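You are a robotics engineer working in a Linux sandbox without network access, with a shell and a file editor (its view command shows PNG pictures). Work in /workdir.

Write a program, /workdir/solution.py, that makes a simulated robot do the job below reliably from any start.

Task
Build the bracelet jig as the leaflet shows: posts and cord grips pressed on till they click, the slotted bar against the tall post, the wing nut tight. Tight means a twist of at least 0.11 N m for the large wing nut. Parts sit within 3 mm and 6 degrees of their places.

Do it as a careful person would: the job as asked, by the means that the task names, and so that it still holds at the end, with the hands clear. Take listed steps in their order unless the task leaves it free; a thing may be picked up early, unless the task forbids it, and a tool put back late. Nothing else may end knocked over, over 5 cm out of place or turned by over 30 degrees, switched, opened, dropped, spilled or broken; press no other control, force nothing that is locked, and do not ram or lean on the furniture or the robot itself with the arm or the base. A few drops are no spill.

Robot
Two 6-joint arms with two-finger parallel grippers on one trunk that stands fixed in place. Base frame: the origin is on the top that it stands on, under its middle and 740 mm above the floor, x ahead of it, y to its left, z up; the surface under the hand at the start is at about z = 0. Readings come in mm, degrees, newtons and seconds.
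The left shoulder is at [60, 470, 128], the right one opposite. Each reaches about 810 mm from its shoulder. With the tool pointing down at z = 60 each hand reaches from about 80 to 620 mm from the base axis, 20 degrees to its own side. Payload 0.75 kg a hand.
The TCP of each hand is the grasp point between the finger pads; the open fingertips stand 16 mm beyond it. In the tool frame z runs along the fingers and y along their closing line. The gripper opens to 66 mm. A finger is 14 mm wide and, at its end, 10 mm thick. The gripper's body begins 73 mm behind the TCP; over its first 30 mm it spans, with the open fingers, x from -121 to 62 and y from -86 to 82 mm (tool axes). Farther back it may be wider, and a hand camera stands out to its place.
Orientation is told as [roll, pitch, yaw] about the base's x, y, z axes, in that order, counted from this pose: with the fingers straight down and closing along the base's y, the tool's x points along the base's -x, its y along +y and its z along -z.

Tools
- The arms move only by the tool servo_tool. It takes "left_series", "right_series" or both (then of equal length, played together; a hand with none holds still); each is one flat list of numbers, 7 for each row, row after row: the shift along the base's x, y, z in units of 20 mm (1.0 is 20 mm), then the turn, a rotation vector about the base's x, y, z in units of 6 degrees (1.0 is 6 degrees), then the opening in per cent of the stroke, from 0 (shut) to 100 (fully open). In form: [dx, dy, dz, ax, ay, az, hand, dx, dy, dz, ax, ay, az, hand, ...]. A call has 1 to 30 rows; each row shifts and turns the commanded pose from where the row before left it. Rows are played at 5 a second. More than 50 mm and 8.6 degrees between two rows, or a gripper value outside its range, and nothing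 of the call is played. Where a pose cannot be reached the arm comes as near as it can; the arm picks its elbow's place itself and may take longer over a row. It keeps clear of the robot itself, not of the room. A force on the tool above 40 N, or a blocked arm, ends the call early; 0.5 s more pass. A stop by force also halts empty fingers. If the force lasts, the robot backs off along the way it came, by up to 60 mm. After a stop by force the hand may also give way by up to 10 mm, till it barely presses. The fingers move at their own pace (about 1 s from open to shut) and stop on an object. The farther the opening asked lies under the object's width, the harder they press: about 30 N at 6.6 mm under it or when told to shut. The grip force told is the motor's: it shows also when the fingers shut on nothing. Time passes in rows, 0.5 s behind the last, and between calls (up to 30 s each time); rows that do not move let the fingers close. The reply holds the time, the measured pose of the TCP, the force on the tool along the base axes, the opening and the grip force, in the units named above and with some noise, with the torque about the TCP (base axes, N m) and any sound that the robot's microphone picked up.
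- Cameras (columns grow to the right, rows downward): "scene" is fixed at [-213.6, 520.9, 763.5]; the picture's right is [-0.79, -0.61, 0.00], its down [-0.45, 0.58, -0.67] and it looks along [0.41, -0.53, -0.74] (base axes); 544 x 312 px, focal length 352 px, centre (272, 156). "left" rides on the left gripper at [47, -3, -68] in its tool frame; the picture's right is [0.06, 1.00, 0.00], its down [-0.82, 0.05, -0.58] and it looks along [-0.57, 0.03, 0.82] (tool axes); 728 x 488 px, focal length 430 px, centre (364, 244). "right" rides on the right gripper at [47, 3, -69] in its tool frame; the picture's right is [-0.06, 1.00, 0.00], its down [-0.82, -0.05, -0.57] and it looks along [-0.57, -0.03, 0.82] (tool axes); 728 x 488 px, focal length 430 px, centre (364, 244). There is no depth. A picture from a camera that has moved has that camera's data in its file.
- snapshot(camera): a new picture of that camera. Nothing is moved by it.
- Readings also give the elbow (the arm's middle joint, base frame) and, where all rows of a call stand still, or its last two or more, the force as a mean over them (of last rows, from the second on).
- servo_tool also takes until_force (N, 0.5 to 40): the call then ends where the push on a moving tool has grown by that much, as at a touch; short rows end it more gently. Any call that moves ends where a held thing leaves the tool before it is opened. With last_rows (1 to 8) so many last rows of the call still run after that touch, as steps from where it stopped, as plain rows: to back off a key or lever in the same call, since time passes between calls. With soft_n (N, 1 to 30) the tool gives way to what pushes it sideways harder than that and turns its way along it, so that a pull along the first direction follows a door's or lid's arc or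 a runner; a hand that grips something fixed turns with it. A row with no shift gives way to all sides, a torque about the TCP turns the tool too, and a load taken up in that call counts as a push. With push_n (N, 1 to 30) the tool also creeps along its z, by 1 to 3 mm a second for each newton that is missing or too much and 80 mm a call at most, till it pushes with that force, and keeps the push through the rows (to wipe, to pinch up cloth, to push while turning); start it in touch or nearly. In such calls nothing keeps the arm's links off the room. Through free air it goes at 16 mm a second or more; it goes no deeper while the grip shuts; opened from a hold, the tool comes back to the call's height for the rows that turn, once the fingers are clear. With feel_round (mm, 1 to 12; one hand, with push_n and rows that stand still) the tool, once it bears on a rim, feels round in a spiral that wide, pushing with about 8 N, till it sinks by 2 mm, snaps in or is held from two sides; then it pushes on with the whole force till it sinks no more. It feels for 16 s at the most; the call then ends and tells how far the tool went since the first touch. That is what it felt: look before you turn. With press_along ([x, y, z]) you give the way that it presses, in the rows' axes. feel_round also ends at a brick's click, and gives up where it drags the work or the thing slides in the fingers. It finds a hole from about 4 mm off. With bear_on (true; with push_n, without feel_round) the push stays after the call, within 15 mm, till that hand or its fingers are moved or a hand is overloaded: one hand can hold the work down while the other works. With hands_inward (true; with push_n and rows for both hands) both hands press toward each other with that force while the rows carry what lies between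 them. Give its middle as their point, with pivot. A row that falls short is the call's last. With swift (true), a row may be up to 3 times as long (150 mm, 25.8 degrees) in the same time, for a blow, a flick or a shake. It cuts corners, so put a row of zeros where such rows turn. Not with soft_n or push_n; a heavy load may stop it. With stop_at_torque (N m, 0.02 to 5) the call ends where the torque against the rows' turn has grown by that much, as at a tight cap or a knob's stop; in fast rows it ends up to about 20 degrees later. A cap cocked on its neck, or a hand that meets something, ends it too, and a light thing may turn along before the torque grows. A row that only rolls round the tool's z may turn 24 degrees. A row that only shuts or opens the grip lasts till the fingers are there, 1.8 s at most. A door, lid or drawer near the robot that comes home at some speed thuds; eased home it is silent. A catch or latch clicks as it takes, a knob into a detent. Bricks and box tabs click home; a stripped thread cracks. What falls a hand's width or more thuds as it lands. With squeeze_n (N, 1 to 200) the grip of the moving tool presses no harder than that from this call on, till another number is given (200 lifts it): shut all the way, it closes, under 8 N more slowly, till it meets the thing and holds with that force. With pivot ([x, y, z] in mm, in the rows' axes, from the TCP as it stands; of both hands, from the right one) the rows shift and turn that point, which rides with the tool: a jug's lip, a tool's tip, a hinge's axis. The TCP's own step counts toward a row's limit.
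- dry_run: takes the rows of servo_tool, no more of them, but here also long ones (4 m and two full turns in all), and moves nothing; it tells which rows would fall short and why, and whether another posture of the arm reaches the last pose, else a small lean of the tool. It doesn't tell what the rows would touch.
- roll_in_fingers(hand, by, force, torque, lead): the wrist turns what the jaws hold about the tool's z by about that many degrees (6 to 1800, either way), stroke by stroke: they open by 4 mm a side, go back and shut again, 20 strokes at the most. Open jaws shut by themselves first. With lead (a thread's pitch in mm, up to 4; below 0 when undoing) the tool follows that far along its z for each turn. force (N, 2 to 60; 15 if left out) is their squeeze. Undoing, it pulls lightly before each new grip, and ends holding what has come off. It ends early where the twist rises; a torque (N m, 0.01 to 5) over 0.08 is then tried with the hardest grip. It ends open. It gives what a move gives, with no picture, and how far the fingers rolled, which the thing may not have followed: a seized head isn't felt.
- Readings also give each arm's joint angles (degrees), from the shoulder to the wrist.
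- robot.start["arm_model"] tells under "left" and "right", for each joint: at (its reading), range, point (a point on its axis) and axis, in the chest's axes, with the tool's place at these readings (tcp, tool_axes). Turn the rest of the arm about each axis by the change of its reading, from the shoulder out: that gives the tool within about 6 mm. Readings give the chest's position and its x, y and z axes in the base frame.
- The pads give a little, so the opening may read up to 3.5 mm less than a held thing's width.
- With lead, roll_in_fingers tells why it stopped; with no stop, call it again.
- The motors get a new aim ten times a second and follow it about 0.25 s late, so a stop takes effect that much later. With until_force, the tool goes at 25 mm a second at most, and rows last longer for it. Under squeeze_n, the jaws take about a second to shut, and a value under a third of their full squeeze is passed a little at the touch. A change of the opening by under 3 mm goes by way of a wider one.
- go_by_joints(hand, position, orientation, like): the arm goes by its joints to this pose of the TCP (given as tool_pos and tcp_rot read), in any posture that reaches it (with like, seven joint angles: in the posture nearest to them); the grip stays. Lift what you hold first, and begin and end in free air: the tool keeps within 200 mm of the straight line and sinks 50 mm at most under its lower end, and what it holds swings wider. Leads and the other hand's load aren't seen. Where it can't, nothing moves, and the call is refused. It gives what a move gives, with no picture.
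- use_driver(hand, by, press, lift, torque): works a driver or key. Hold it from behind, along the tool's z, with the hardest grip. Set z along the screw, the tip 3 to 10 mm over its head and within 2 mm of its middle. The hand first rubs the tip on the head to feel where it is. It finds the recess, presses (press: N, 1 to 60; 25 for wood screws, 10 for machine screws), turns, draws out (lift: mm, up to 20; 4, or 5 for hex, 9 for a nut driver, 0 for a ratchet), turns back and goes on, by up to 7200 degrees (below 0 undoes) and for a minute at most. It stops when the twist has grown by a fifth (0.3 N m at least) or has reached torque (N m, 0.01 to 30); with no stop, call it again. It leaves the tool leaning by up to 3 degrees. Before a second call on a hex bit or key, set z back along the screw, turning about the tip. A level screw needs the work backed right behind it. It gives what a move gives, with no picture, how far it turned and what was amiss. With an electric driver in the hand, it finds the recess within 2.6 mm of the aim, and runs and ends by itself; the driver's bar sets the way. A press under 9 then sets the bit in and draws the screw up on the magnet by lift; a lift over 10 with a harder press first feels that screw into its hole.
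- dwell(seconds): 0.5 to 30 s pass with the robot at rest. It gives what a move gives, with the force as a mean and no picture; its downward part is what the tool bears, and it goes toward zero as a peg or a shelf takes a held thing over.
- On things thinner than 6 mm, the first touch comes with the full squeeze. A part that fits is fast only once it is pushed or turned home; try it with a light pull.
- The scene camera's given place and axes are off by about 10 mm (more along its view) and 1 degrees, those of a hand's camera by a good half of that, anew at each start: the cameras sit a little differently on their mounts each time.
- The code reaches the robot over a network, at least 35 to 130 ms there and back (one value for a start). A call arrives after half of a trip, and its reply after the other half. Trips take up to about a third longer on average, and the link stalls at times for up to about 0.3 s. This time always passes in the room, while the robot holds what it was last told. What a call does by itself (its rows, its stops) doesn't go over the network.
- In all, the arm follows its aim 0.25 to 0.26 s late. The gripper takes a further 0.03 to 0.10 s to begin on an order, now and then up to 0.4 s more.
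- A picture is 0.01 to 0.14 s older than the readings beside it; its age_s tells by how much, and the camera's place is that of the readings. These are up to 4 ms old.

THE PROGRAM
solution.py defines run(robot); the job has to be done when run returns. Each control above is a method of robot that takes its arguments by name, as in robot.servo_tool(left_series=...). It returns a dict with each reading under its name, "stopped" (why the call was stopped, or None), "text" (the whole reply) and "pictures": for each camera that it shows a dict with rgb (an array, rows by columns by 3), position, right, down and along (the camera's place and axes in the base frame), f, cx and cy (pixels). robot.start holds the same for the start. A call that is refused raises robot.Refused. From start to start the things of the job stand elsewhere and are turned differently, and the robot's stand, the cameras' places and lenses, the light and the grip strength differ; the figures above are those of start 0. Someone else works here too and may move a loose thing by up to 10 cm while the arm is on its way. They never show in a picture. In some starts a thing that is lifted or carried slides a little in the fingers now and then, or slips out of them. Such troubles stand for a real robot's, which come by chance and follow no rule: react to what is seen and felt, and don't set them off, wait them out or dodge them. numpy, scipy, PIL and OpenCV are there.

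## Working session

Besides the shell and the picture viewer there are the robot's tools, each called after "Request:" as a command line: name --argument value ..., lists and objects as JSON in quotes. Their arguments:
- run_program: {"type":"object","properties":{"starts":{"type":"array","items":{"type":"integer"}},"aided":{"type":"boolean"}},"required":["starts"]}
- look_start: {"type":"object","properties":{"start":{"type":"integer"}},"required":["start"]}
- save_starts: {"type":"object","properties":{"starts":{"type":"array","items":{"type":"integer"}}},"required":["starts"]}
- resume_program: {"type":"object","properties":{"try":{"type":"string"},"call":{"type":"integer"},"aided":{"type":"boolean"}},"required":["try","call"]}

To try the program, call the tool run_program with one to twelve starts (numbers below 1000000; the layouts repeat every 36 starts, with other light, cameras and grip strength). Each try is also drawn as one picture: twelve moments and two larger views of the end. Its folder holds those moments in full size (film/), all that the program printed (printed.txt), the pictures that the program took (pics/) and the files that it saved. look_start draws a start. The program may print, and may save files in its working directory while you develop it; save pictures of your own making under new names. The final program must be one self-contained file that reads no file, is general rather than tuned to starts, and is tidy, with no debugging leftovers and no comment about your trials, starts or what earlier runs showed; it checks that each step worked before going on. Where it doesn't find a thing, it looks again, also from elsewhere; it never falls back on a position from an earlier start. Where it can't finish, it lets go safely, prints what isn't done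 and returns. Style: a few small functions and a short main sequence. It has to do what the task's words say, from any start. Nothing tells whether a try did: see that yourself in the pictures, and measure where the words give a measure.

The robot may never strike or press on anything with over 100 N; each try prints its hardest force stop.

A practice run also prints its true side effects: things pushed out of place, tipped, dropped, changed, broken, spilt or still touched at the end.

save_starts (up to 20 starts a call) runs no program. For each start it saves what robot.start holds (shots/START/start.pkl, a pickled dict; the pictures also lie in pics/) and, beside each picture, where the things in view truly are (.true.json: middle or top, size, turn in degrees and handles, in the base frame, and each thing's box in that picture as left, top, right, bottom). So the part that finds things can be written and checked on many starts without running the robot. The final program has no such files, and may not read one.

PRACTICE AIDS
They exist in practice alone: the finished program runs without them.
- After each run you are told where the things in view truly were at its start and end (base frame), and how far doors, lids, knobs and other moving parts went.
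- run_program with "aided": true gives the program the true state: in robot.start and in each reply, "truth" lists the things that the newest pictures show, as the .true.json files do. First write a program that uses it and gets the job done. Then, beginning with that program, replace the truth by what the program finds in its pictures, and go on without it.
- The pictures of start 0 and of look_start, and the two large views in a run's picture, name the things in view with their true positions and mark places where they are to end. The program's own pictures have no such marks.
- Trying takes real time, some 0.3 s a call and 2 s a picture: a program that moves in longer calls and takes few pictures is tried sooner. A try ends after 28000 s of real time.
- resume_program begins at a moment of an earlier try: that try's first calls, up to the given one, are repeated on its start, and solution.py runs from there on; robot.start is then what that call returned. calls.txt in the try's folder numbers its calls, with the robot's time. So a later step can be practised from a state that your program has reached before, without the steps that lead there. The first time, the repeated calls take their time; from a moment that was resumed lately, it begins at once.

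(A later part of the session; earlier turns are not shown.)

```bash
cd /workdir/dev/src; cat d_*.py e_*.py f_*.py
```

```text
def outline_contrast(view, own, hidden, shape, lie, places, width):
    """For many places (x, y, yaw) at once: how much more the part's colour shows inside its outline than outside."""
    size = np.linalg.norm(shape.along, axis=1)
    i = np.searchsorted(np.cumsum(size), np.linspace(0.002, 0.998, 130) * size.sum())
    point, n1, n2 = apply(lie, shape.point[i]), shape.n1[i] @ lie[:3, :3].T, shape.n2[i] @ lie[:3, :3].T
    m = np.tile(np.eye(4), (len(places), 1, 1))
    c, s = np.cos(np.radians(places[:, 2])), np.sin(np.radians(places[:, 2]))
    m[:, 0, 0], m[:, 0, 1], m[:, 1, 0], m[:, 1, 1], m[:, :2, 3] = c, -s, s, c, places[:, :2]
    m = inv(view.camera()) @ m
    eyes = -np.einsum("hji,hj->hi", m[:, :3, :3], m[:, :3, 3])
    outline = (eyes @ n1.T > (point * n1).sum(1)) != (eyes @ n2.T > (point * n2).sum(1))
    m, shown, value = m[:, :3].astype(np.float32), outline.astype(np.float32), 0
    for sign in (1, -1):
        probe = np.c_[point - sign * width * unit(n1 + n2), np.ones(len(i))].astype(np.float32)
        uv = view.project((m @ probe.T).transpose(0, 2, 1))
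        shown *= view.inside(uv) * (1 - sample(hidden, uv))
        value = value + sign * sample(own, uv)
    return (value * shown).sum(1) / (0.7 * shown.sum(1) + 0.3 * outline.sum(1))


def search(maps, shape, lie, places, keep):
    """The best few (score, pose) for a part that rests in a given way, starting from seed places (x, y, yaw).

    maps holds, for each view to be used: the view, where it shows the part's colour, and where it is hidden.
    """
    rng = np.random.default_rng(0)
    extent = np.ptp(shape.point, axis=0).max()
    width = min(7, extent / 8)
    for count in (40, 20, 10, keep):
        score = sum(outline_contrast(*each, shape, lie, places, width) for each in maps)
        best = []
        for _ in range(count):
            best.append((score.max(), *places[score.argmax()]))
            d = places - best[-1][1:]
            apart = np.hypot(np.hypot(d[:, 0], d[:, 1]), np.radians((d[:, 2] + 90) % 180 - 90) * extent / 2)
            score[apart < (1.5 * width if count > keep else extent / 4)] = -1
        places = np.array(best)[:, 1:]
        jitter = rng.normal(size=(400 // count, count, 3)) * width * [0.8, 0.8, 100 / extent]
        places, width = np.vstack([places, *(places + jitter)]), max(width * 0.7, 2)
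    return [(score, flat(x, y, 0, yaw) @ lie) for score, x, y, yaw in best]


def seed_places(view, own, hidden, height, extent):
    """Places (x, y, yaw) under the pixels that have a part's colour and lie near the table's colour."""
    v, u = np.nonzero(((own > 0.5) & (hidden < 0.5) & (view.inland() < 45))[::2, ::2])
    ground = view.ground(2.0 * np.c_[u, v], height)
    ground = ground[np.abs(ground).max(1) < 520]
    ground = ground[np.unique(ground // min(10, extent / 7) @ [1, 1000], return_index=True)[1]]
    ground = ground[::len(ground) // 900 + 1]
    yaws = np.arange(0, 180, 15 if extent > 80 else 30)
    return np.c_[np.repeat(ground, len(yaws), 0), np.tile(yaws, len(ground))]


def lone_specks(view, own, hidden, height):
    """The two (score, place) where a small speckled patch best stands alone on the table."""
    own, clutter = own * (1 - hidden), np.maximum(own, 1 - view.fits[..., TABLE]) * (1 - hidden)
    lone, found = cv2.GaussianBlur(own, (0, 0), 9) - 2 * cv2.blur(clutter, (91, 91)), []
    for _ in range(2):
        _, score, _, pixel = cv2.minMaxLoc(lone)
        found.append((score, flat(*view.ground(np.array([pixel]), height)[0])))
        cv2.circle(lone, pixel, 40, -1, -1)
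    return found


def agreement(view, shape, m, others):
    """How well the picture's colours match the part's (the worst of its materials), and how much of it shows."""
    uv = np.clip(view.project(apply(m, shape.point)), -100, 2 * view.centre + 100)
    grid = np.stack(np.meshgrid(*np.linspace(uv.min(0), uv.max(0), 30).T), -1).reshape(-1, 2)
    depth, material, _ = cast([(shape, m)], view.rays(grid))
    grid, depth, material = (a[np.isfinite(depth)] for a in (grid, depth, material))
    shown = view.inside(grid) & (cast(others, view.rays(grid))[0] > depth)
    if len(grid):
        shown &= (material == DARK) | (sample(view.black.astype(np.float32), grid[None])[0] < 0.5)
    u, v = grid[shown].round().astype(int).T
    match = view.fits[v, u, material[shown]]
    scores = [match[material[shown] == k].mean() for k in set(material[shown]) if (material[shown] == k).sum() > 12]
    return min(scores, default=0), shown.sum() / max(len(shown), 1)


DOWN = np.diag([-1.0, 1, -1, 1])
SIDES = {"left": 1, "right": -1}
LINKS = [(0, 0, 0), (0, 0, 0), (60, 0, 300), (300, 0, 0), (0, 0, 0), (0, 0, 0)]
AXES = np.eye(3)[[2, 1, 1, 0, 1, 0]]
WRIST = pose((199.7, 0, 0), (0, -90, 0)) @ DOWN
STIFFNESS = np.array([2.0, 3.6, 5.7, 1.2, 2.0, 1.2])
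SAG = np.array([0, 1.3, 1.7, 5, 5, 0])
PINCH = (3, 0, 10)
LOW, HIGH = np.array([(-170, -98, -56, -100, 20, -167), (170, 64, 82, 100, 120, 167)])
BODY = np.array([*[(0, y, -100, 32) for y in (-56, -20, 20, 56)],
                 (44, 0, -82, 20), (-55, 0, -115, 28), (-92, 0, -108, 36), (0, 0, -150, 42), (0, 0, -205, 42)])


def shoulder(side):
    return np.array([60, 470 * SIDES[side], 128.0])


def chain(side, joints):
    """The frames of the six joints and of the tool."""
    frames = [pose(shoulder(side))]
    for link, axis, angle in zip(LINKS, AXES, joints):
        frames.append(frames[-1] @ pose(link, axis * angle))
    return frames[1:] + [frames[-1] @ WRIST]


def joints_for(side, tools):
    """Joint angles, elbow up, for one tool pose or many; the arm is stretched where it cannot reach."""
    wrist = tools @ inv(WRIST)
    x, y, z = np.moveaxis(wrist[..., :3, 3] - shoulder(side), -1, 0)
    upper, fore, crook = np.hypot(60, 300), 300, np.arctan2(60, 300)
    span = np.minimum(np.sqrt(x * x + y * y + z * z), upper + fore - 0.01)
    swing = np.arctan2(y, x)
    lift = np.arctan2(np.hypot(x, y), z) - np.arccos((upper ** 2 + span ** 2 - fore ** 2) / (2 * upper * span)) - crook
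    bend = np.pi / 2 - np.arccos((upper ** 2 + fore ** 2 - span ** 2) / (2 * upper * fore)) + crook
    w = Rotation.from_euler("ZY", np.stack([swing, lift + bend], -1)).inv().as_matrix() @ wrist[..., :3, :3]
    return np.degrees(np.stack([swing, lift, bend, np.arctan2(w[..., 1, 0], -w[..., 2, 0]),
                                np.arccos(np.clip(w[..., 0, 0], -1, 1)), np.arctan2(w[..., 0, 1], w[..., 0, 2])], -1))


def strain(side, tools, offsets=0):
    """How awkward tool poses are for an arm: 0 when easy, infinite beyond its reach."""
    joints = joints_for(side, tools) - offsets
    room = np.minimum(joints - LOW, HIGH - joints)
    cost = (np.maximum(1 - room / [10, 10, 30, 10, 15, 15], 0) ** 2) @ [1, 1, 3, 1, 1, 1]
    return np.where(room.min(-1) < 0, np.inf, cost)


def levers(side, joints, point=pose(PINCH)):
    """How a point of the tool moves (mm) for a degree of each joint."""
    *frames, tool = chain(side, joints)
    return np.radians([np.cross(f[:3, :3] @ axis, (tool @ point - f)[:3, 3]) for f, axis in zip(frames, AXES)])


def dead_band(side, joints):
    """How far each joint's aim can go either way before friction lets it follow (somewhat less, to be safe)."""
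    reach = np.hypot(*(chain(side, joints)[-1][:3, 3] - shoulder(side))[:2])
    return np.array([0.07, 0.0015 * reach, 0.27, 0.07, 0.17, 0.1])


def finger_spheres(opening):
    """Spheres (x, y, z, radius) in the tool's frame that cover the fingers."""
    finger = np.array([(3.8, 3, 10, 6), (-2, 3, 10, 6), (2.5, 6, -3, 10), (1, 10, -22, 16), (-2, 18, -46, 22)])
    finger[:, 1] += opening / 2
    return np.vstack([finger, finger * [1, -1, 1, 1]])


def hand_spheres(opening):
    return np.vstack([finger_spheres(opening), BODY])


class Trouble(Exception):
    """A step did not go as planned."""


class Arm:
    """One arm. Poses are true ones, in the base frame; the joints' offsets and the skew lead to them from the readings."""

    def __init__(self, robot, side):
        self.robot, self.side = robot, side
        self.opening, self.held, self.grip, self.origin, self.table_colour, self.clicks = 66, None, None, None, None, 0
        self.offsets, self.skew, self.slack, self.push, self.moves = np.zeros(6), np.eye(4), np.zeros(6), 0, 0
        self.note(robot.start)
        self.aim = self.aim_for(self.joints)
        self.hand_eye = inv(told_pose(robot.start["pictures"][side])) @ chain(side, self.joints)[-1]

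    def note(self, reply):
        self.reply, self.width = reply, reply[self.side + "_grip_width"]
        reading = pose(reply[self.side + "_tool_pos"])
        reading[:3, :3] = Rotation.from_euler("xyz", reply[self.side + "_tcp_rot"], degrees=True).as_matrix()
        self.joints = joints_for(self.side, reading @ DOWN)

    def tool(self, joints=None):
        return chain(self.side, (self.joints if joints is None else joints) + self.offsets)[-1] @ self.skew

    def camera(self, joints=None):
        return self.tool(joints) @ inv(self.hand_eye)

    def joints_at(self, tool):
        return joints_for(self.side, tool @ inv(self.skew)) - self.offsets

    def aim_for(self, joints):
        """Where the soft joints must be aimed to stand there against friction, their weight and the push."""
        give = np.degrees(levers(self.side, joints)[:, 2]) * (SAG - self.push / STIFFNESS) / 1000
        return joints + give + self.slack

    def send(self, aims, **options):
        """Aims the joints at one set of angles after the other and lets them come to rest. False after a stop on torque."""
        knots = [chain(self.side, aim)[-1] for aim in [self.aim, *aims, *[aims[-1]] * 4]]
        path = knots[:1] + [m for pair in zip(knots, knots[1:]) for m in line(*pair, 48, 8.4)]
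        rows = [[*(b - a)[:3, 3] / 20, *turn_of(b @ inv(a)) / 6, self.opening / 0.66] for a, b in zip(path, path[1:])]
        for first in range(0, len(rows), 30):
            series = np.ravel(rows[first:first + 30]).tolist()
            self.note(self.robot.servo_tool(**{self.side + "_series": series}, **options))
            self.clicks += len(re.findall("heard.*(?:snap|click)", self.reply["text"]))
            if why := self.reply["stopped"] or "short by" in self.reply["text"] and "out of reach":
                self.push, self.slack, self.moves = 0, np.zeros(6), 0
                self.aim = self.aim_for(self.joints)
                if "torque grew" in why:
                    return False
                raise Trouble(f"the {self.side} arm was stopped: {why}")
        self.aim = aims[-1]
        return True

    def play(self, tools):
        """Moves through these poses, one a row. A stop leaves the aim in doubt, so each move after it refines that."""
        joints, aims = self.joints, []
        self.moves += 1
        self.aim = self.aim - np.clip(self.aim - self.aim_for(joints), -1.5, 1.5) / min(self.moves + 1, 15)
        error = np.clip(self.aim - self.aim_for(joints), -0.8, 0.8)
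        for tool, self.push in zip(tools, np.linspace(self.push, 0, len(tools) + 1)[1:]):
            before, joints = joints, self.joints_at(tool)
            band = dead_band(self.side, joints)
            self.slack = np.clip(self.slack + 5 * (joints - before), -band, band)
            aims.append(self.aim_for(joints) + error)
        self.send(aims)

    def slide(self, goal, pace=20):
        """Moves in a straight line, at most pace mm a row."""
        self.play(line(self.tool(), goal, pace))

    def bear(self, push):
        """Pushes down on what is under the hand; with no push, the joints are left to stand by their friction."""
        self.push, self.slack = push, np.eye(6)[1] * dead_band(self.side, self.joints) * np.sign(push)
        self.send(np.linspace(self.aim, self.aim_for(self.joints), 4)[1:])

    def dip(self, depth):
        """Lowers the hand by the shoulder alone, so that the play of the other joints cannot lead it astray."""
        turn = np.eye(6)[1] * depth / -levers(self.side, self.joints)[1, 2]
        self.slack[1] = np.sign(depth) * dead_band(self.side, self.joints)[1]
        aim = np.where(turn, self.aim_for(self.joints + turn), self.aim)
        self.send(np.linspace(self.aim, aim, 6)[1:])

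    def land(self):
        """Lowers the hand till it bears lightly on something."""
        for _ in range(6):
            height = self.tool()[2, 3]
            self.dip(4)
            if height - self.tool()[2, 3] < 1.2:
                break
        self.bear(0)

    def roll(self, angle, **options):
        """Turns the last joint alone."""
        return self.send(self.aim + np.linspace(0, np.eye(6)[5] * angle, int(abs(angle) / 8) + 2)[1:], **options)

    def settle(self, goal, point=pose(PINCH), sideways=0.7, height=2.5):
        """Corrects till a point of the tool is near enough its goal; small misses are left to the lightest joints."""
        drops = []
        for _ in range(8):
            miss = ((goal - self.tool()) @ point)[:3, 3]
            drops.append(-miss[2])
            if len(drops) > 2 and min(drops[-3:]) > max(height, drops[-3] - 0.5):
                return self.bear(0)
            if abs(miss[2]) > height or np.hypot(*miss[:2]) > 4 or np.abs(gap(self.tool(), goal)[3:]).max() > 1.3:
                self.slide(goal)
            elif np.hypot(*miss[:2]) > sideways:
                joints = self.joints.copy()
                joints[[0, 4]] += np.linalg.solve(levers(self.side, joints, point)[[0, 4], :2].T, miss[:2])
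                self.play([self.tool(joints)])
            else:
                return

    def set_fingers(self, opening):
        self.opening = min(opening, 66)
        self.send([self.aim])

    def twist(self):
        return self.reply[self.side + "_torque"][2]

    def snapshot(self):
        return self.joints, self.robot.snapshot(camera=self.side)["pictures"][self.side]

    def find_fingers(self, view):
        """Learns how the camera sits on the gripper from where the fingers show in its picture."""
        doubt = spread(8, 8, 8, 0.6, 0.6, 0.6)
        m, support, _ = fit(view, view.fingers, self.hand_eye, self.hand_eye, doubt, reaches=(60, 40, 25, 14, 7, 4))
        trace("fingers", self.side, support, gap(self.hand_eye, m))  #dev
        if support > 0.85:
            self.hand_eye = m
        return support > 0.85
```

```bash
cd /workdir/dev/src; cat g_*.py h_*.py
```

```text
ARM_DOUBT = spread(*[2.8] * 6, 0.6, 0.6, 0.6, 0.6, 0.6, 0.6)
CAMERA_WOBBLE = spread(0.3, 0.3, 0.3, 0.15, 0.15, 0.15)
MODEL_DOUBT = spread(0.3, 0.3, 0.3, 0.4, 0.4, 0.4)
LEANING = 10, 15
WIDE = 40, 25, 14, 7, 4
Sighting = collections.namedtuple("Sighting", "score shown view m sure")


def level_doubt(m, shift, turn, lift=0.0, tilt=0.0):
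    """Covariance, in a pose's own axes, of shifts and turns along the table and of lifts and tilts out of it."""
    axes = np.kron(np.eye(2), m[:3, :3].T)
    return axes @ spread(shift, shift, lift, tilt, tilt, turn) @ axes.T


def levelled(m, lie):
    """The nearest pose that rests on the table in the given way."""
    m = m @ inv(lie)
    return flat(*m[:2, 3], 0, yaw_of(m)) @ lie


class Stay:
    """A part for as long as it lies still, with the sightings of it."""

    def __init__(self, m, shift, leaning):
        self.first = self.m = m
        self.stiff = inv(level_doubt(m, shift, shift / 2, *(LEANING if leaning else (0.2, 0.2))))
        self.sightings = []


class World:
    """Where the parts are and how far the arms' readings are off, fitted together to all sightings."""

    def __init__(self, arms):
        self.arms, self.shapes, self.seats = arms, dict(SHAPES), {"base": np.eye(4)}
        self.stays, self.now, self.done, self.clicked, self.tried = [], {}, [], set(), collections.Counter()
        self.handled = set()
        self.put("robot", np.eye(4))

    def place(self, name):
        return self.now[name].m

    def put(self, name, m, shift=60, leaning=False):
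        """Takes a part to have come to rest at about this pose: flat on the table if it is nearly so."""
        level = min((levelled(m, lie) for lie in LIES.get(name, [np.eye(4)])), key=lambda f: np.abs(gap(f, m)).max())
        leaning = leaning or np.abs(gap(level, m)).max() > 4
        self.stays = [stay for stay in self.stays if len(stay.sightings) > 1 or stay in self.now.values()]
        self.now[name] = Stay(m if leaning else level, shift, leaning)
        self.stays.append(self.now[name])
        self.adjust()

    def join(self, name, seat):
        """Takes a part to sit on the base, with which it is sighted from now on; with no seat, to have come off."""
        self.seats[name] = seat
        if seat is None:
            del self.seats[name]
        parts = [(SHAPES[name], seat) for name, seat in self.seats.items()]
        self.shapes["base"] = Shape(*[(kind, apply(seat, points)) for shape, seat in parts for kind, points in shape.solids],
                                    hulls=[q @ inv(seat) for shape, seat in parts for q in shape.hulls])

    def rates(self, arm, joints, m, stay=None):
        """How a pose, as the camera sees it, changes with the unknowns."""
        frames = chain(arm.side, joints + arm.offsets)
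        moves = np.c_[np.array([carried(f)[:, 3:] @ a for f, a in zip(frames, AXES)]).T, carried(frames[-1] @ arm.skew)]
        rates = np.zeros((6, 24 + 6 * len(self.stays)))
        rates[:, 12 * self.arms.index(arm):][:, :12] = -carried(inv(m)) @ moves
        if stay:
            rates[:, 24 + 6 * self.stays.index(stay):][:, :6] = np.eye(6)
        return rates

    def adjust(self):
        """One robust least-squares step, in which sightings from near an arm's present posture count most."""
        normal = block_diag(*[inv(ARM_DOUBT)] * 2, *[stay.stiff for stay in self.stays])
        pull = -normal @ np.concatenate([*[np.r_[arm.offsets, gap(np.eye(4), arm.skew)] for arm in self.arms],
                                         *[gap(stay.first, stay.m) for stay in self.stays]])
        for stay in self.stays:
            for arm, joints, m, weight, fresh in stay.sightings:
                miss, rates = gap(inv(arm.camera(joints)) @ stay.m, m), self.rates(arm, joints, stay.m, stay)
                weight = weight / (1 + min(np.sum(np.square(joints - arm.joints)[:5]) / 200, 6))
                weight = weight / (1 + (not fresh) * miss @ weight @ miss / 15)
                normal, pull = normal + rates.T @ weight @ rates, pull + rates.T @ weight @ miss
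        self.cover = inv(normal)
        step = (self.cover @ pull).reshape(-1, 6)
        for arm, offsets, skew in zip(self.arms, step[0:4:2], step[1:4:2]):
            arm.offsets, arm.skew = arm.offsets + offsets, nudge(arm.skew, skew)
        for stay, x in zip(self.stays, step[4:]):
            stay.m = nudge(stay.m, x)

    def doubt(self, view, m, stay=None):
        rates, wobble = self.rates(view.arm, view.joints, m, stay), carried(inv(m) @ view.camera())
        return rates @ self.cover @ rates.T + 4 * wobble @ CAMERA_WOBBLE @ wobble.T

    def learn(self, name, seen):
        wobble = carried(inv(seen.m))
        weight = inv(inv(seen.sure + 1e-5 * np.eye(6)) + wobble @ CAMERA_WOBBLE @ wobble.T + MODEL_DOUBT)
        sightings = self.now[name].sightings
        sightings.append([seen.view.arm, seen.view.joints, seen.m, weight, True])
        self.adjust()
        sightings[-1][-1] = False
        self.adjust()

    def others(self, view, *names):
        """Whatever else may show in a view, as (shape, pose in the camera's frame)."""
        eye = inv(view.camera())
        bodies = [(self.shapes[other], eye @ self.place(other)) for other in self.now if other not in names]
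        bodies = [(shape, m) for shape, m in bodies if view.inside(view.project(apply(m, shape.point[::5]))).any()]
        if view.held and view.held not in names:
            bodies.append((self.shapes[view.held], view.arm.hand_eye @ view.arm.grip))
        return bodies + [(view.fingers, view.arm.hand_eye)]

    def maps(self, name, view):
        """A view, where it shows a part's colour, and where other things are in the way."""
        others = self.others(view, name, "rest" if name == "washer" else None)
        return view, view.colour_of(self.shapes[name]), view.mask(others, 8 if name == "wing nut" else 2)

    def sight(self, name, view, start, prior, doubt, reaches=(14, 7, 4)):
        """Fits a part to a view, from a pose near the one it has."""
        shape, eye, others = self.shapes[name], inv(view.camera()), self.others(view, name)
        m, support, sure = fit(view, shape, eye @ start, eye @ prior, doubt, others, reaches)
        colour, shown = agreement(view, shape, m, others)
        return Sighting(support * min(1, colour / 0.6), shown, view, m, sure)

    def track(self, name, view, m=None):
        """Sights a part about where it is taken to be, or about the given pose. None if it is out of view."""
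        shape, stay = self.shapes[name], self.now.get(name)
        m = stay.m if m is None else m
        if np.abs(visible_edges(view, shape, inv(view.camera()) @ m, self.others(view, name))[2]).sum() < 130:
            return None
        doubt = self.doubt(view, m, stay) + level_doubt(m, 2, 2, *((3, 4) if name in self.handled and not stay else (0.3, 0.3)))
        seen = self.sight(name, view, m, m, doubt)
        if seen.score < 0.85:
            shift = min(np.sqrt(np.trace(doubt[:3, :3])), 20)
            places = np.random.default_rng(0).normal(size=(600, 3)) * [shift, shift, 5] + [*m[:2, 3], 0]
            start = search([self.maps(name, view)], shape, pose([*-m[:2, 3], 0]) @ m, places, 1)[0][1]
            tries = seen, self.sight(name, view, start, m, doubt), self.sight(name, view, m, m, doubt, WIDE)
            misses = [gap(inv(view.camera()) @ m, s.m) for s in tries]
            seen = tries[np.argmax([s.score - 0.002 * x @ inv(doubt) @ x for s, x in zip(tries, misses)])]
        return seen

    def sight_seated(self, name, base, starts, doubt):
        """How well a part shows on the base, in the picture of a sighting of that, and where in the base's frame."""
        view, shape, tries = base.view, SHAPES[name], []
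        others = [(SHAPES[other], base.m @ seat) for other, seat in self.seats.items() if other != name]
        others += self.others(view, "base", name)
        for start in starts:
            m, support, _ = fit(view, shape, base.m @ start, base.m @ start, doubt, others, WIDE[1:])
            tries.append((support * min(1, agreement(view, shape, m, others)[0] / 0.6), inv(base.m) @ m))
        return max(tries, key=lambda t: t[0])

    def candidates(self, name, views, lie):
        """The few likeliest (sighting, pose) of a part that rests in a given way, each from one view."""
        shape, hits, fitted = self.shapes[name], [], []
        points = apply(lie, shape.point)
        for maps in [self.maps(name, view) for view in views]:
            height = points[:, 2].mean()
            if name == "wing nut":
                hits += [(score, maps[0], m @ lie) for score, m in lone_specks(*maps, height)]
            elif len(places := seed_places(*maps, height, np.ptp(points, axis=0).max())):
                hits += [(score, maps[0], m) for score, m in search([maps], shape, lie, places, 2)]
        whole = 360 if name in ("base", "bar") or tilt_of(lie) > 1 else 180
        for score, view, m in sorted(hits, key=lambda hit: -hit[0])[:6]:
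            doubt = self.doubt(view, m) + level_doubt(m, 6, 15, *(LEANING if name in self.handled else (0.3, 0.5)))
            starts = [spun(m @ inv(lie), yaw) @ lie for yaw in range(0, whole, 30 if name == "wing nut" else 180)]
            seen = max((self.sight(name, view, m, m, doubt) for m in starts), key=lambda seen: seen.score)
            trace("  try", name, views.index(view), score, m[:2, 3], np.array(seen[:2]))  #dev
            if seen.score > 0.65 and seen.shown > 0.4:
                m = view.camera() @ seen.m
                fitted.append((seen, m if name in self.handled else levelled(m, lie)))
        return sorted(fitted, key=lambda f: -f[0].score * (0.7 + 0.3 * f[0].shown))[:3]

    def rating(self, name, views, seen, m):
        """How well the three best views bear out a pose; missing views count as undecided."""
        others = [self.track(name, view, m) for view in views if view is not seen.view
                  and agreement(view, self.shapes[name], inv(view.camera()) @ m, self.others(view, name))[1] > 0.6]
        scores = [seen.score * (0.8 + 0.2 * seen.shown)] + [other.score for other in others if other]
        trace("  rating", name, m[:3, 3], tilt_of(m), np.array(scores))  #dev
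        return np.mean((sorted(scores)[::-1] + [0.72] * 2)[:3])

    def find(self, name, views):
        """Searches whole views for a part: as it should lie, and in other ways unless that gives a clear match."""
        self.now.pop(name, None)
        rated = []
        for k, lie in enumerate(LIES[name]):
            if not any(rating > 0.8 for _, rating, _, _ in rated):
                for seen, m in self.candidates(name, views, lie):
                    rating = self.rating(name, views, seen, m)
                    rated.append((rating - 0.06 * (k > 0), rating, seen, m))
        self.rated = max([r[1] for r in rated], default=0)  #dev
        rated = [r for r in rated if r[1] > 0.735]
        if not rated:
            return False
        _, _, seen, m = max(rated, key=lambda r: r[0])
        self.put(name, m, leaning=name in self.handled)
        self.learn(name, seen)
        for view in sorted(views, key=lambda v: v.arm is not seen.view.arm):
            again = view is not seen.view and self.track(name, view)
            if again and again.score > 0.8:
                self.learn(name, again)
        if name in self.handled:
            self.put(name, self.place(name), 6)
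        return True

    def find_leaflet(self, views):
        """Finds the leaflet's stand (or else the table's end) ahead of the robot, to keep the hands off it."""
        self.now.pop("leaflet", None)
        grid, rows = box(range(4, 728, 10), range(4, 488, 10), [0])[:, :2].astype(int), []
        for view in views:
            uv = grid[(view.ground(grid, 0)[:, 0] > 290) & (view.mask(self.others(view), 6)[grid[:, 1], grid[:, 0]] == 0)]
            rows += [np.c_[np.tile(view.camera()[:3, 3], (len(uv), 1)), view.ground(uv, 0), 0 * uv[:, 0], view.paper[uv[:, 1], uv[:, 0]]]]
        eyes, grounds, paper = np.split(np.vstack(rows), [3, 6], axis=1)

        def misfit(place):
            eye, ground = (apply(inv(flat(*place[:2], 0, place[2])), points) for points in (eyes, grounds))
            before, behind = (p[:, 1] + 96 - 0.506 * p[:, 2] for p in (eye, ground))
            along = eye[:, 0] + (ground - eye)[:, 0] * before / (before - behind)
            return np.sum(((behind > 0) & (np.abs(along) < 210)) != paper[:, 0])

        x, y, yaw = differential_evolution(misfit, [(380, 650), (-300, 300), (-115, -65)], seed=0, polish=False).x
        trace("leaflet", x, y, yaw)  #dev
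        self.put("leaflet", flat(x, y, 0, yaw))


SEATS = {"tall post": flat(-95, 0, 29.8), "bar": flat(9, 0, 29.8), "washer": flat(42, 0, 40.6), "wing nut": flat(42, 0, 43.6),
         "short post": flat(95, 0, 40.6), "red grip": flat(-95, 0, 77.8), "green grip": flat(95, 0, 77.6)}
SUPPORTS = {"short post": "bar", "green grip": "short post"}
HOLDS = {"base": [((0, 0, 20), 0, 42)], "bar": [((x, 0, 8.5), 0, 42) for x in (8, -12)],
         "washer": [((0, 0, 3.5), yaw, 22) for yaw in range(0, 180, 20)], "wing nut": [((0, 0, 10.5), 90, 33)]}
HOLDS |= {name: [((0, 0, z), 90, 18), ((0, 0, z), 0, 42)] for name, z in (("tall post", 37), ("short post", 26))}
HOLDS |= {name: [((0, 0, 10), 90, 24.4), ((0, 0, 10), 0, 49)] for name in ("red grip", "green grip")}
SPARE_HOLDS = {"bar": [((x, 0, 7), 0, 42) for x in (-40, 36)], "base": [((x, 0, 20), 0, 42) for x in (-25, 25)],
               "tall post": [((0, 0, z), 0, 42) for z in (10, 24, 48)], "short post": [((0, 0, z), 0, 42) for z in (10, 37)]}
HUB = pose((0, 0, 11.2)) @ DOWN @ inv(pose((0.5, 0, 10)))
SWEEP = np.array([(92 * np.cos(a), 92 * np.sin(a), -108, 36) for a in np.radians(range(0, 360, 20))])
RELAY = 3.5
Grasp = collections.namedtuple("Grasp", "tool width fitting")


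def grasps_for(name):
    """The ways to hold a part; only some from above serve for fitting it, the others for moving it or setting it upright."""
    pinch, most = (pose((1, 0, 10)), 0) if name == "wing nut" else (pose(PINCH), 20)
    leans = range(-20, 21, 10) if name in ("base", "bar", "washer") else range(-180, 180, 10)
    return [Grasp(pose(at, (0, 0, yaw + flip)) @ pose(turn=(0, lean, 0)) @ DOWN @ inv(pinch), width,
                  abs(lean) <= most and (at, yaw, width) in HOLDS[name])
            for at, yaw, width in HOLDS[name] + SPARE_HOLDS.get(name, []) for flip in (0, 180) for lean in leans]


GRASPS = {name: grasps_for(name) for name in HOLDS}


def seats_for(world, name):
    """The seat of a part in the base's frame, in each turn that is as good as the others."""
    under, step = SUPPORTS.get(name), {"bar": 360, "washer": 30, "wing nut": 30}.get(name, 180)
    seat = world.seats[under] @ inv(SEATS[under]) @ SEATS[name] if under in world.seats else SEATS[name]
    return np.array([seat @ flat(0, 0, 0, yaw) for yaw in range(0, 360, step)])


def lifted(m, height):
    return pose((0, 0, height)) @ m


def drawn_back(tool, way):
    return tool @ pose((0, 0, -way))


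def clearance(world, tools, spheres, *spared):
    """For each tool pose, the least gap between spheres that ride with the tool and the things on the table."""
    centres = (spheres[:, :3] @ np.swapaxes(tools[:, :3, :3], 1, 2) + tools[:, None, :3, 3]).reshape(-1, 3)
    least = np.full(len(centres), np.inf)
    for name in set(world.now) - set(spared):
        local = apply(inv(world.place(name)), centres).T
        for q in world.shapes[name].hulls:
            least = np.minimum(least, (q[:, :3] @ local + q[:, 3:]).max(0))
    return (least.reshape(len(tools), -1) - spheres[:, 3]).min(1)


def headroom(tools, spheres):
    """For each tool pose, how high the lowest of the spheres is over the table."""
    return (tools[:, 2, :3] @ spheres[:, :3].T + tools[:, 2, 3:] - spheres[:, 3]).min(1)


def outline_spheres(shape):
    points = shape.point
    points = points[np.unique(points // 9 @ [1, 100, 10000], return_index=True)[1]]
    return np.c_[points, np.full(len(points), 2)]


def grasp_costs(world, arm, name, places, fitting=False):
    """How hard it is to hold a part at each of many places (rows) with each of its grasps (columns)."""
    costs = np.full((len(places), len(GRASPS[name])), np.inf)
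    for k, grasp in enumerate(GRASPS[name]):
        tools = places @ grasp.tool
        spheres = np.vstack([finger_spheres(grasp.width + 6), hand_spheres(min(grasp.width + 16, 66))])
        lean = 180 - tilt_of(tools)
        i = np.flatnonzero((lean < 60) & (headroom(tools, BODY) > 2))
        if len(i) and (grasp.fitting or not fitting):
            cost = strain(arm.side, tools[i], arm.offsets) + strain(arm.side, drawn_back(tools[i], 50), arm.offsets)
            if fitting and name == "wing nut":
                cost += strain(arm.side, tools[i], arm.offsets - np.eye(6)[5] * 95)
            i, cost = i[np.isfinite(cost)], cost[np.isfinite(cost)]
            if len(i):
                room = clearance(world, tools[i], spheres, name, "base" if fitting else name)
                cost += np.where(room < -3, np.inf, np.maximum(2 - room / 10, 0) ** 2 - 3 * np.minimum(room, 0))
                cost += (lean[i] / (15 if fitting else 25)) ** 2
                costs[i, k] = cost + grasp.width / 60 + 0.4 * world.tried[name, arm.side, k]
    return costs


def hold_costs(world, name, places, fitting=False):
    """The same for the grasps of both arms, the left one's first."""
    return np.hstack([grasp_costs(world, arm, name, places, fitting) for arm in world.arms])


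def hold_of(world, name, column):
    """The arm and the grasp's number that a column of such costs stands for."""
    side, k = divmod(column, len(GRASPS[name]))
    return world.arms[side], k


def cheapest(costs):
    return np.unravel_index(costs.argmin(), costs.shape)


def free_spots(world, name, lie, turn):
    """Poses on the table at which a part would stand clear of everything, and the cost of how tight they are."""
    spots = np.array([flat(x, y, 0, yaw) @ lie for x, y, yaw in box(range(110, 311, 25), range(-210, 211, 30), range(0, 360, turn))])
    outline = outline_spheres(world.shapes[name])
    spots = spots[(spots[:, 0, :3] @ outline[:, :3].T + spots[:, 0, 3:]).max(1) < 345]
    room = clearance(world, spots, outline, name)
    return spots[room > 14], (np.maximum(50 - room[room > 14], 0) / 25) ** 2


def stopovers(world, name, onward):
    """Poses in which a part can be let go on the table, those it then comes to rest in, and the costs from there by hold.

    A part that lies can be let go a little short of upright: it then drops onto its foot.
    """
    lying, options = tilt_of(world.place(name)) > 20, []
    for lie in LIES[name] if lying else [np.eye(4)]:
        spots, tight = free_spots(world, name, lie, 30)
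        there = hold_costs(world, name, spots)
        options.append((spots, spots, there, there + tight[:, None]))
        for turn in (20, -20) if lying and tilt_of(lie) < 1 else ():
            tipped = spots @ resting(name, (turn, 0, 0))
            options.append((tipped, spots, hold_costs(world, name, tipped) + 1, there + tight[:, None]))
    releases, spots, put, take = (np.concatenate(a) for a in zip(*options))
    for _ in range(3):
        costs = put + RELAY + (take + onward).min(1, keepdims=True)
        onward = np.minimum(onward, costs.min(0))
    return releases, spots, costs


def workplace_costs(world, bases, names):
    """For each place of the base, how hard it is to fit the named parts on it there."""
    total = np.zeros(len(bases))
    for name in set(names) - {"washer"}:
        seats = seats_for(world, name)[::3 if name == "wing nut" else 1]
        costs = hold_costs(world, name, (bases[:, None] @ seats).reshape(-1, 4, 4), True)
        if name not in world.seats:
            costs += np.minimum(hold_costs(world, name, world.place(name)[None]), RELAY)
        total += costs.reshape(len(bases), -1).min(1)
    if "wing nut" in names:
        room = clearance(world, bases @ SEATS["wing nut"] @ HUB, SWEEP, "base")
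        total += np.where(room < 5, np.inf, np.maximum(3.5 - room / 10, 0) ** 2)
    return total


def swing(arm, start, goal):
    """Poses along which the joints turn evenly."""
    a, b = joints_for(arm.side, start), joints_for(arm.side, goal)
    knots = [chain(arm.side, a + (b - a) * t)[-1] for t in np.linspace(0, 1, int(np.abs(b - a).max() / 5) + 2)]
    return [m for pair in zip(knots, knots[1:]) for m in line(*pair, 30)]


def routes(arm, goal):
    """Ways to a pose as (up, across, down): higher and higher, straight or bent away from the robot's mast."""
    start = arm.tool()
    for k, height in enumerate(np.arange(min(start[2, 3], goal[2, 3]), 300, 20)):
        up, over = (lifted(m, max(height - m[2, 3], 0)) for m in (start, goal))
        straight = swing(arm, up, over)
        for bend in 0, 60, 120:
            across = np.array([pose((x, 0, 0)) @ m for x, m in zip(bend * np.sin(np.linspace(0, np.pi, len(straight))), straight)])
            if k == bend == 0 or np.isfinite(strain(arm.side, across, arm.offsets)).all():
                yield line(start, up), across, line(over, goal)


def travel(world, arm, goal):
    """Goes up, over and down to a pose, no higher than it takes to clear everything."""
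    spheres, best = hand_spheres(max(arm.width, arm.opening)), (-np.inf, [])
    if arm.held:
        outline = outline_spheres(world.shapes[arm.held])
        spheres = np.vstack([spheres, np.c_[apply(arm.grip, outline[:, :3]), outline[:, 3]]])
    for up, across, down in routes(arm, goal):
        room = min(clearance(world, across, spheres).min(), headroom(across, spheres).min(), 18)
        if room > best[0] + 0.5:
            best = room, [*up, *across, *down]
        if room == 18:
            break
    trace("travel", arm.side, goal[:3, 3], best[0])  #dev
    if best[0] < 3:
        raise Trouble(f"the {arm.side} arm has no free way")
    arm.play(best[1])


def park(world, arm):
    home = flat(260, 470 * SIDES[arm.side], 240) @ DOWN
    if np.linalg.norm(gap(arm.tool(), home)[:3]) > 70:
        travel(world, arm, home)


def take_turn(world, arm):
    """Gets the other arm out of this one's way."""
    park(world, world.arms[1 - world.arms.index(arm)])
```

```bash
cd /workdir/dev/src; cat i_*.py j_*.py
```

```text
LOOKOUTS = (200, 65, 0, 20), (200, 340, 0, 20), (115, 300, -50, 10), (145, 205, 140, 10), (145, 35, 140, 10)
LOOSE = "bar", "base", "rest", "red grip", "green grip", "tall post", "short post", "washer", "wing nut"


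def look_around(world, arm, shift):
    """Views of one arm's half of the table, from lookouts moved by shift."""
    side, shots = SIDES[arm.side], []
    take_turn(world, arm)
    for x, y, yaw, pitch in np.add(LOOKOUTS, shift):
        travel(world, arm, flat(x, y * side, 240, yaw * side) @ pose(turn=(0, pitch, 0)) @ DOWN)
        shots.append(arm.snapshot())
    first = arm.table_colour is None
    if first:
        arm.table_colour = np.median([bluest(picture) for _, picture in shots], axis=0)
    views = [View(arm, joints, picture) for joints, picture in shots]
    if first:
        any(arm.find_fingers(view) for view in views)
    return views


def still_there(world, name, views):
    """Whether the views bear out where a part is taken to be."""
    sightings = [seen for view in views if (seen := world.track(name, view)) and seen.shown > 0.6]
    good = [seen for seen in sightings if seen.score > 0.8]
    if len(good) * 2 <= len(sightings):
        return False
    world.put(name, world.place(name), 15)
    for seen in good:
        world.learn(name, seen)
    return True


def survey(world, missing):
    """Looks over the table, anew from other lookouts if need be, till these parts are found."""
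    views = []
    for shift in (0, 0, 0, 0), (45, -30, 25, -5), (-10, 45, -20, 0):
        views += [view for arm in world.arms for view in look_around(world, arm, shift)]
        unsure = [name for name in missing if name not in world.now or not still_there(world, name, views)]
        for name in unsure:
            world.now.pop(name, None)
        for name in unsure:
            if name == "wing nut" and "leaflet" not in world.now:
                world.find_leaflet(views)
            world.find(name, views)
            trace("found", name, name in world.now and np.r_[world.place(name)[:3, 3], yaw_of(world.place(name)), tilt_of(world.place(name))], world.rated)  #dev
        missing = [name for name in missing if name not in world.now and name != "rest"]
        if not missing:
            return
    raise Trouble("not found: " + ", ".join(missing))


def check_hold(world, arm, view):
    """Finds out how the held part sits in the fingers by now."""
    m, about_pinch = arm.hand_eye @ arm.grip, carried(inv(arm.grip) @ pose(PINCH))
    doubt = about_pinch @ spread(2, 0.5, 2, 1, 4, 1.5) @ about_pinch.T
    tries = [fit(view, world.shapes[arm.held], m, m, scale * doubt, world.others(view, arm.held), reaches)
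             for scale, reaches in ((1, WIDE[3:]), (1, WIDE[1:]), (9, (60, *WIDE)))]
    seen, support, _ = tries[np.argmax([support - 0.06 * k for k, (_, support, _) in enumerate(tries)])]
    trace("held", arm.held, np.array([t[1] for t in tries]), gap(m, seen))  #dev
    if arm.width < 5 or support < 0.45:
        raise Trouble(f"the {arm.held} slipped")
    arm.grip = inv(arm.hand_eye) @ seen


def look(world, arm, name):
    """Takes a picture, checks what the hand holds in it, and sights a part. None if that is out of view."""
    view = View(arm, *arm.snapshot())
    keep(world, arm, name)  #dev
    if arm.held:
        check_hold(world, arm, view)
    seen = name and world.track(name, view)
    if seen and seen.score < 0.7:
        world.put(name, world.place(name), 30)
        seen = max(seen, world.track(name, view), key=lambda seen: seen.score)
    trace("look", name, seen and (np.array(seen[:2]), gap(inv(view.camera()) @ world.place(name), seen.m)))  #dev
    shot(world, view, name, seen)  #dev
    if seen:
        if seen.score < 0.6:
            raise Trouble(f"the {name} is not where it was")
        miss = gap(inv(view.camera()) @ world.place(name), seen.m)
        if np.linalg.norm(miss[:3]) > 8 or np.linalg.norm(miss[3:]) > 6:
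            world.put(name, world.place(name), 30)
        world.learn(name, seen)
    return seen


def off_table(tool):
    """The pose, moved along the pads if need be so that their lowest corner stays over the table, and how low that was."""
    tips = apply(tool, [(-7, 0, 16), (8.8, 0, 16)])
    way = apply(tool, PINCH) - np.average(tips, 0, np.exp(tips[:, 2].min() - tips[:, 2]))
    return pose(way / way[2] * max(-tips[:, 2].min(), 0)) @ tool, tips[:, 2].min()


def pick(world, name, hold):
    """Takes a part and lifts it a little. Gives the arm that holds it."""
    arm, k = hold_of(world, name, hold)
    grasp = GRASPS[name][k]
    trace("option", name, arm.side, k, grasp.width, tilt_of(grasp.tool), tilt_of(world.place(name) @ grasp.tool))  #dev
    world.tried[name, arm.side, k] += 1
    world.handled.add(name)
    take_turn(world, arm)
    arm.opening = min(grasp.width + 16, 66)
    travel(world, arm, drawn_back(world.place(name) @ grasp.tool, 70))
    for way, sideways, slack in (25, 2, 5), (0, 1, 1.3):
        if not look(world, arm, name) or np.isinf(grasp_costs(world, arm, name, world.place(name)[None])[0, k]):
            raise Trouble(f"the {name} cannot be taken as planned")
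        goal, lowest = off_table(drawn_back(world.place(name) @ grasp.tool, way))
        arm.settle(goal, sideways=sideways, height=slack)
    if lowest < 0:
        arm.land()
    arm.set_fingers(0)
    trace("grip", arm.width, gap(goal, arm.tool()))  #dev
    if not -4 < arm.width - grasp.width < 1.5:
        raise Trouble(f"the fingers did not close on the {name} as they should")
    arm.held, arm.origin, arm.clicks = name, world.now.pop(name).m, 0
    arm.grip = inv(arm.tool()) @ arm.origin
    arm.grip[1, 3] = inv(grasp.tool)[1, 3]
    pinched = apply(inv(arm.grip), PINCH)
    arm.slide(lifted(arm.tool(), 25))
    look(world, arm, None)
    if np.linalg.norm(apply(arm.grip, pinched) - PINCH) > 7:
        raise Trouble(f"the {name} slid in the fingers")
    return arm


def let_go(arm, opening=None):
    arm.held = None
    arm.set_fingers(opening or arm.width + 15)
    arm.slide(lifted(arm.tool(), 45))


def set_down(arm, place):
    """Lowers the held part till the table bears it, and lets go."""
    arm.slide(lifted(place @ inv(arm.grip), 8), pace=8)
    arm.land()
    let_go(arm)


def shift(world, name, hold, release, place):
    """Moves a part to another place on the table."""
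    trace("shift", name, hold, place[:3, 3], yaw_of(place), tilt_of(place))  #dev
    arm = pick(world, name, hold)
    travel(world, arm, lifted(release @ inv(arm.grip), 25))
    look(world, arm, None)
    set_down(arm, release)
    world.put(name, place, 15)
    look(world, arm, name)
    checkpoint(world)  #dev


def fetch(world, name, seats):
    """Picks a part up for one of its seats; where that takes the other hand or another hold, it is set down first."""
    for _ in range(5):
        here, final = hold_costs(world, name, world.place(name)[None]), hold_costs(world, name, world.place("base") @ seats, True)
        trace("fetch", name, (here + final).min())  #dev
        if (here + final).min() > RELAY + 2:
            releases, spots, costs = stopovers(world, name, final.min(0))
            trace("via", (here + costs).min())  #dev
            if (here + costs).min() < (here + final).min():
                spot, hold = cheapest(here + costs)
                shift(world, name, hold, releases[spot], spots[spot])
                continue
        if np.isinf(here + final).all():
            break
        seat, hold = cheapest(here + final)
        return pick(world, name, hold), seats[seat]
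    raise Trouble(f"no way to bring the {name} to its seat")


def place_base(world, names):
    """Moves the base to where the named parts can be fitted on it, unless it stands about as well already."""
    here = world.place("base")[None]
    cost = workplace_costs(world, here, names)[0]
    spots, tight = free_spots(world, "base", np.eye(4), 15)
    costs = hold_costs(world, "base", here) + hold_costs(world, "base", spots) + tight[:, None] + RELAY
    spots, costs = spots[costs.min(1) < cost], costs[costs.min(1) < cost]
    if len(spots):
        costs += workplace_costs(world, spots, names)[:, None]
        trace("workplace", cost, costs.min(), len(spots))  #dev
        if costs.min() < cost:
            spot, hold = cheapest(costs)
            shift(world, "base", hold, spots[spot], spots[spot])


def line_up(world, arm, seat, height, drop=0):
    """Brings the held part over a seat told in the base's frame, so that a dip by drop leaves it at the given height."""
    for looks in range(5):
        look(world, arm, "base")
        goal = world.place("base") @ seat @ inv(arm.grip)
        lever = levers(arm.side, arm.joints, arm.grip)[1]
        hover = pose(lever / lever[2] * drop) @ lifted(goal, height)
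        miss = gap(hover @ arm.grip, arm.tool() @ arm.grip)
        trace("miss", miss)  #dev
        if np.hypot(*miss[:2]) < 0.7 + 0.1 * looks and -2.5 < miss[2] < 3.5 and np.abs(miss[3:]).max() < 2:
            break
        if np.hypot(*miss[:2]) > 10:
            arm.slide(lifted(hover, 15))
        arm.settle(hover, arm.grip)
        arm.bear(0)
    return goal


def carry_over(world, arm, seat, height):
    over = lifted(world.place("base") @ seat @ inv(arm.grip), height)
    if arm.held == "bar":
        over = min((over @ flat(0, y) for y in (-50, 50)),
                   key=lambda m: strain(arm.side, m) - min(clearance(world, m[None], hand_spheres(42)), 40) / 20)
    travel(world, arm, over)


def enter(world, name, entry, depth=2):
    """Fetches a part and lowers it onto its pegs, whose tops stand this high over the seat, till it has sunk below them."""
    arm, seat = fetch(world, name, seats_for(world, name))
    carry_over(world, arm, seat, entry + 24)
    for x, y in (0, 0), (0, 0), (1.4, 0), (-1.4, 0), (0, 1.4), (0, -1.4), (0, 0):
        goal = line_up(world, arm, flat(x, y) @ seat, entry, 5)
        for _ in range(2):
            arm.dip(((arm.tool() - goal) @ arm.grip)[2, 3] - entry + 5)
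            height = ((arm.tool() - goal) @ arm.grip)[2, 3]
            trace("enter", name, ((arm.tool() - goal) @ arm.grip)[:3, 3])  #dev
            if height < entry - depth:
                arm.held = None
                world.join(name, seat)
                return arm, height
        arm.dip(-8)
        world.put("base", world.place("base"), 3)
    raise Trouble(f"the {name} did not go onto its seat")


def check_seat(world, arm, name):
    """Looks whether a part is on its seat and notes where it is. Gives its shift and turn from its place."""
    seat = seats_for(world, name)[0]
    starts, doubt = [seat], spread(3 if name == "bar" else 2, 1.5, 1.5, 1.5, 1.5, 3)
    if name == "wing nut":
        starts = [world.seats.get(name, lifted(seat, 4)) @ flat(0, 0, 0, yaw) for yaw in range(0, 180, 20)]
        doubt = spread(0.3, 0.3, 2, 0.5, 0.5, 12)
    world.put("base", world.place("base"), 5)
    base = look(world, arm, "base")
    score, seen = world.sight_seated(name, base, starts, doubt) if base else (0, seat)
    miss = gap(seat, seen)
    trace("SEATED", name, score, miss)  #dev
    if score < 0.65 or np.hypot(*miss[:2]) > (15 if name == "bar" else 4):
        raise Trouble(f"the {name} is not on its seat")
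    if name == "bar":
        seat = seat @ flat(max(miss[0], 0), 0)
    elif name == "short post":
        seat = seat @ flat(*miss[:2], 0, miss[5])
    elif name == "wing nut":
        seat = seat @ flat(0, 0, max(miss[2], 0), yaw_of(seen))
    world.join(name, seat)
    return miss


def approach(world, name):
    """Brings the best placed hand over a part's seat. Gives the arm, and its pose for holding the part there."""
    seats = seats_for(world, name)
    costs = hold_costs(world, name, world.place("base") @ seats, True)
    seat, column = cheapest(costs)
    arm, k = hold_of(world, name, column)
    hold = seats[seat] @ GRASPS[name][k].tool
    if np.isinf(costs.min()):
        raise Trouble(f"the {name} on the jig is out of reach")
    take_turn(world, arm)
    arm.opening = min(GRASPS[name][k].width + 16, 66)
    travel(world, arm, lifted(world.place("base") @ hold, 45))
    return arm, hold


def take_hold(world, arm, hold):
    """Shuts the fingers on a part of the jig."""
    for height in 20, 0:
        arm.settle(lifted(world.place("base") @ hold, height), sideways=1, height=1.5)
        if height:
            look(world, arm, "base")
    arm.clicks = 0
    arm.set_fingers(0)


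def press(world, arm, name):
    """Presses harder and harder till the part clicks, and lets go of it."""
    for push in 14, 22, 30:
        arm.bear(push)
        trace("press", name, push, arm.clicks)  #dev
        if arm.clicks:
            world.clicked.add(name)
            break
    arm.bear(0)
    let_go(arm)


def press_on(world, name):
    """Presses a post onto its dowels, or a cord grip onto its post; with no click, takes it anew and presses again."""
    if name not in world.seats:
        arm, height = enter(world, name, 12 if "post" in name else 10)
        arm.slide(lifted(arm.tool(), -height), pace=3)
        press(world, arm, name)
        check_seat(world, arm, name)
    for _ in range(3):
        if name in world.clicked:
            return
        arm, hold = approach(world, name)
        take_hold(world, arm, lifted(hold, max(check_seat(world, arm, name)[2], 0)))
        press(world, arm, name)
        miss = check_seat(world, arm, name)
    if name not in world.clicked and miss[2] > 0.6:
        raise Trouble(f"the {name} does not click home")


def push_bar(world, arm):
    """Unless a look shows the bar against the tall post, pushes its far end with the shut fingers."""
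    for allowed in 1.2, 1.7, 2.2, 2.5:
        space = check_seat(world, arm, "bar")[0]
        if space < allowed:
            return
        arm, hold = approach(world, "short post")
        look(world, arm, "base")
        arm.set_fingers(0)
        tips = apply(hold, fingers(0).point)
        tips = tips[tips[:, 2] < tips[:, 2].min() + 12]
        touch = world.place("base") @ pose((104, 0, 30) - tips.min(0) * [1, 0, 1])
        for x, z in (space + 12, 30), (space + 12, 0):
            arm.settle(touch @ pose((x, 0, z)) @ hold, sideways=2, height=2)
        arm.slide(touch @ pose((-3, 0, 0)) @ hold, pace=2)
        arm.slide(touch @ pose((5, 0, 0)) @ hold)
        world.join("bar", SEATS["bar"])
        arm.slide(lifted(arm.tool(), 70))
        arm.set_fingers(58)
    raise Trouble("the bar does not stay against the tall post")


def lay_bar(world, name):
    """Lays the bar over the two pins, a little off the tall post, and slides it up against that."""
    if name in world.seats:
        return push_bar(world, approach(world, name)[0])
    arm, seat = fetch(world, name, seats_for(world, name) @ flat(5, 0))
    carry_over(world, arm, seat, 48)
    goal = line_up(world, arm, seat, 28)
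    arm.slide(lifted(goal, 4), pace=3)
    look(world, arm, "base")
    goal = world.place("base") @ seat @ flat(-8, 0) @ inv(arm.grip)
    arm.slide(lifted(goal, 4), pace=2)
    arm.slide(lifted(goal, -1), pace=2)
    world.join(name, SEATS[name])
    let_go(arm)
    push_bar(world, arm)


def lay_washer(world, name):
    if name not in world.seats:
        arm, _ = enter(world, name, 13, 3)
        let_go(arm)
        check_seat(world, arm, name)


def free_nut(arm):
    """Opens the fingers, wide only once their tips are off the washer."""
    if arm.opening == 0:
        arm.bear(0)
        arm.set_fingers(arm.width + 6)
        arm.dip(-3)
    arm.set_fingers(48)


def grip_hub(world, arm):
    """Opens, turns the wrist back, and takes the nut anew by its hub. Gives how high the nut stands over its seat."""
    for _ in range(4):
        free_nut(arm)
        arm.roll(-50 - arm.joints[5])
        height = check_seat(world, arm, "wing nut")[2]
        hub = world.place("base") @ world.seats["wing nut"]
        goal = min((hub @ flat(0, 0, 0, flip) @ HUB for flip in (0, 180)), key=lambda m: abs(arm.joints_at(m)[5] + 65))
        arm.roll(arm.joints_at(goal)[5] - arm.joints[5])
        far = (arm.tool() - goal)[2, 3] > 15
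        arm.settle(lifted(goal, 5 * far), pose((0, 0, 10)), sideways=1, height=1.6)
        if not far:
            arm.set_fingers(0)
            trace("hub", arm.width, gap(goal, arm.tool()))  #dev
            if 8 < arm.width < 16:
                arm.bear(10)
                if (goal - arm.tool())[2, 3] < 3.5:
                    return height
    raise Trouble("the fingers miss the nut's hub")


def stroke(arm):
    """Turns the nut as far as the wrist goes. True if it has met resistance."""
    return not arm.roll(150 - arm.joints[5], stop_at_torque=0.08)


def tighten(arm):
    """Turns on in small steps till the twist is high, or no longer grows much, and gives it as a mean over three."""
    arm.bear(16)
    twists, means = [0, 0], [0]
    while len(means) < 20 and means[-1] < 0.27 and sum(mean > 0.2 for mean in means) < 5:
        arm.roll(3.5)
        twists.append(arm.twist())
        means.append(np.mean(twists[-3:]))
    trace("twists", np.array(twists), max(means))  #dev
    return max(means)


def run_down(world, arm):
    """Turns the nut down till it is about to clamp the bar."""
    for _ in range(24):
        height = grip_hub(world, arm)
        stroke(arm)
        if height < 2.6:
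            free_nut(arm)
            return let_go(arm, 48)
    raise Trouble("the wing nut does not go down")


def screw_on(world, name):
    """Starts the nut by its wing tips, runs it down by its hub, pushing so that the jig cannot turn along, and tightens it."""
    if name in world.seats:
        arm, _ = approach(world, name)
    else:
        arm, height = enter(world, name, 10, 2.2)
        world.join(name, lifted(SEATS[name], height))
        arm.dip(max(height - 4, 1))
        arm.roll(min(90, 160 - arm.joints[5]), stop_at_torque=0.1)
    run_down(world, arm)
    push_bar(world, arm)
    (arm, _), down = approach(world, name), False
    for _ in range(16):
        height = grip_hub(world, arm)
        if not down:
            down = stroke(arm)
        elif (twist := tighten(arm)) > 0.21 and height < 2.5:
            free_nut(arm)
            let_go(arm, 48)
            return check_seat(world, arm, "bar")
        else:
            down = twist > 0.13
    raise Trouble("the wing nut does not get tight")


STEPS = {"tall post": press_on, "bar": lay_bar, "washer": lay_washer, "wing nut": screw_on,
         "short post": press_on, "red grip": press_on, "green grip": press_on}


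def free_hands(world):
    """After a mishap: puts back what a hand still holds and draws the hands up."""
    for arm in world.arms:
        if arm.held and arm.width > 5:
            try:
                arm.slide(lifted(arm.tool(), 15))
                travel(world, arm, lifted(arm.origin @ inv(arm.grip), 25))
                name = arm.held
                set_down(arm, arm.origin)
                world.put(name, arm.origin, 15)
            except Trouble as trouble:
                print(trouble)
        if arm.tool()[2, 3] < 150 or arm.held:
            arm.bear(0)
            let_go(arm, 48 if arm.width < 16 else None)
        arm.set_fingers(66)


def take_stock(world):
    """Finds the loose parts. One that was left on the jig in mid-step is looked for there first."""
    doubtful = [name for name in STEPS if name in world.seats and name not in world.done]
    for name in doubtful:
        world.join(name, None)
    survey(world, [name for name in LOOSE if name not in world.done + doubtful])
    for name in doubtful:
        try:
            check_seat(world, approach(world, name)[0], name)
        except Trouble as trouble:
            print(trouble)
            survey(world, [name])


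def build(world):
    """Takes up the job from where it stands."""
    free_hands(world)
    take_stock(world)
    checkpoint(world)  #dev
    place_base(world, [name for name in STEPS if name not in world.done])
    for name, step in STEPS.items():
        if name not in world.done:
            step(world, name)
            world.done.append(name)
            checkpoint(world)  #dev


def withdraw(world):
    free_hands(world)
    for arm in world.arms:
        park(world, arm)


def attempt(task, world, times):
    """Tries a task till it ends without trouble."""
    for _ in range(times):
        try:
            return task(world)
        except Exception as trouble:
            trace("TROUBLE", trouble if isinstance(trouble, Trouble) else __import__("traceback").format_exc())  #dev
            print(trouble)


def run(robot):
    robot = SPY[0] = Spy(robot)  #dev
    world = World([Arm(robot, side) for side in SIDES])
    attempt(build, world, 10)
    attempt(withdraw, world, 3)
    left = [name for name in STEPS if name not in world.done]
    print("Not done: " + ", ".join(left) if left else "The jig is built.")
```

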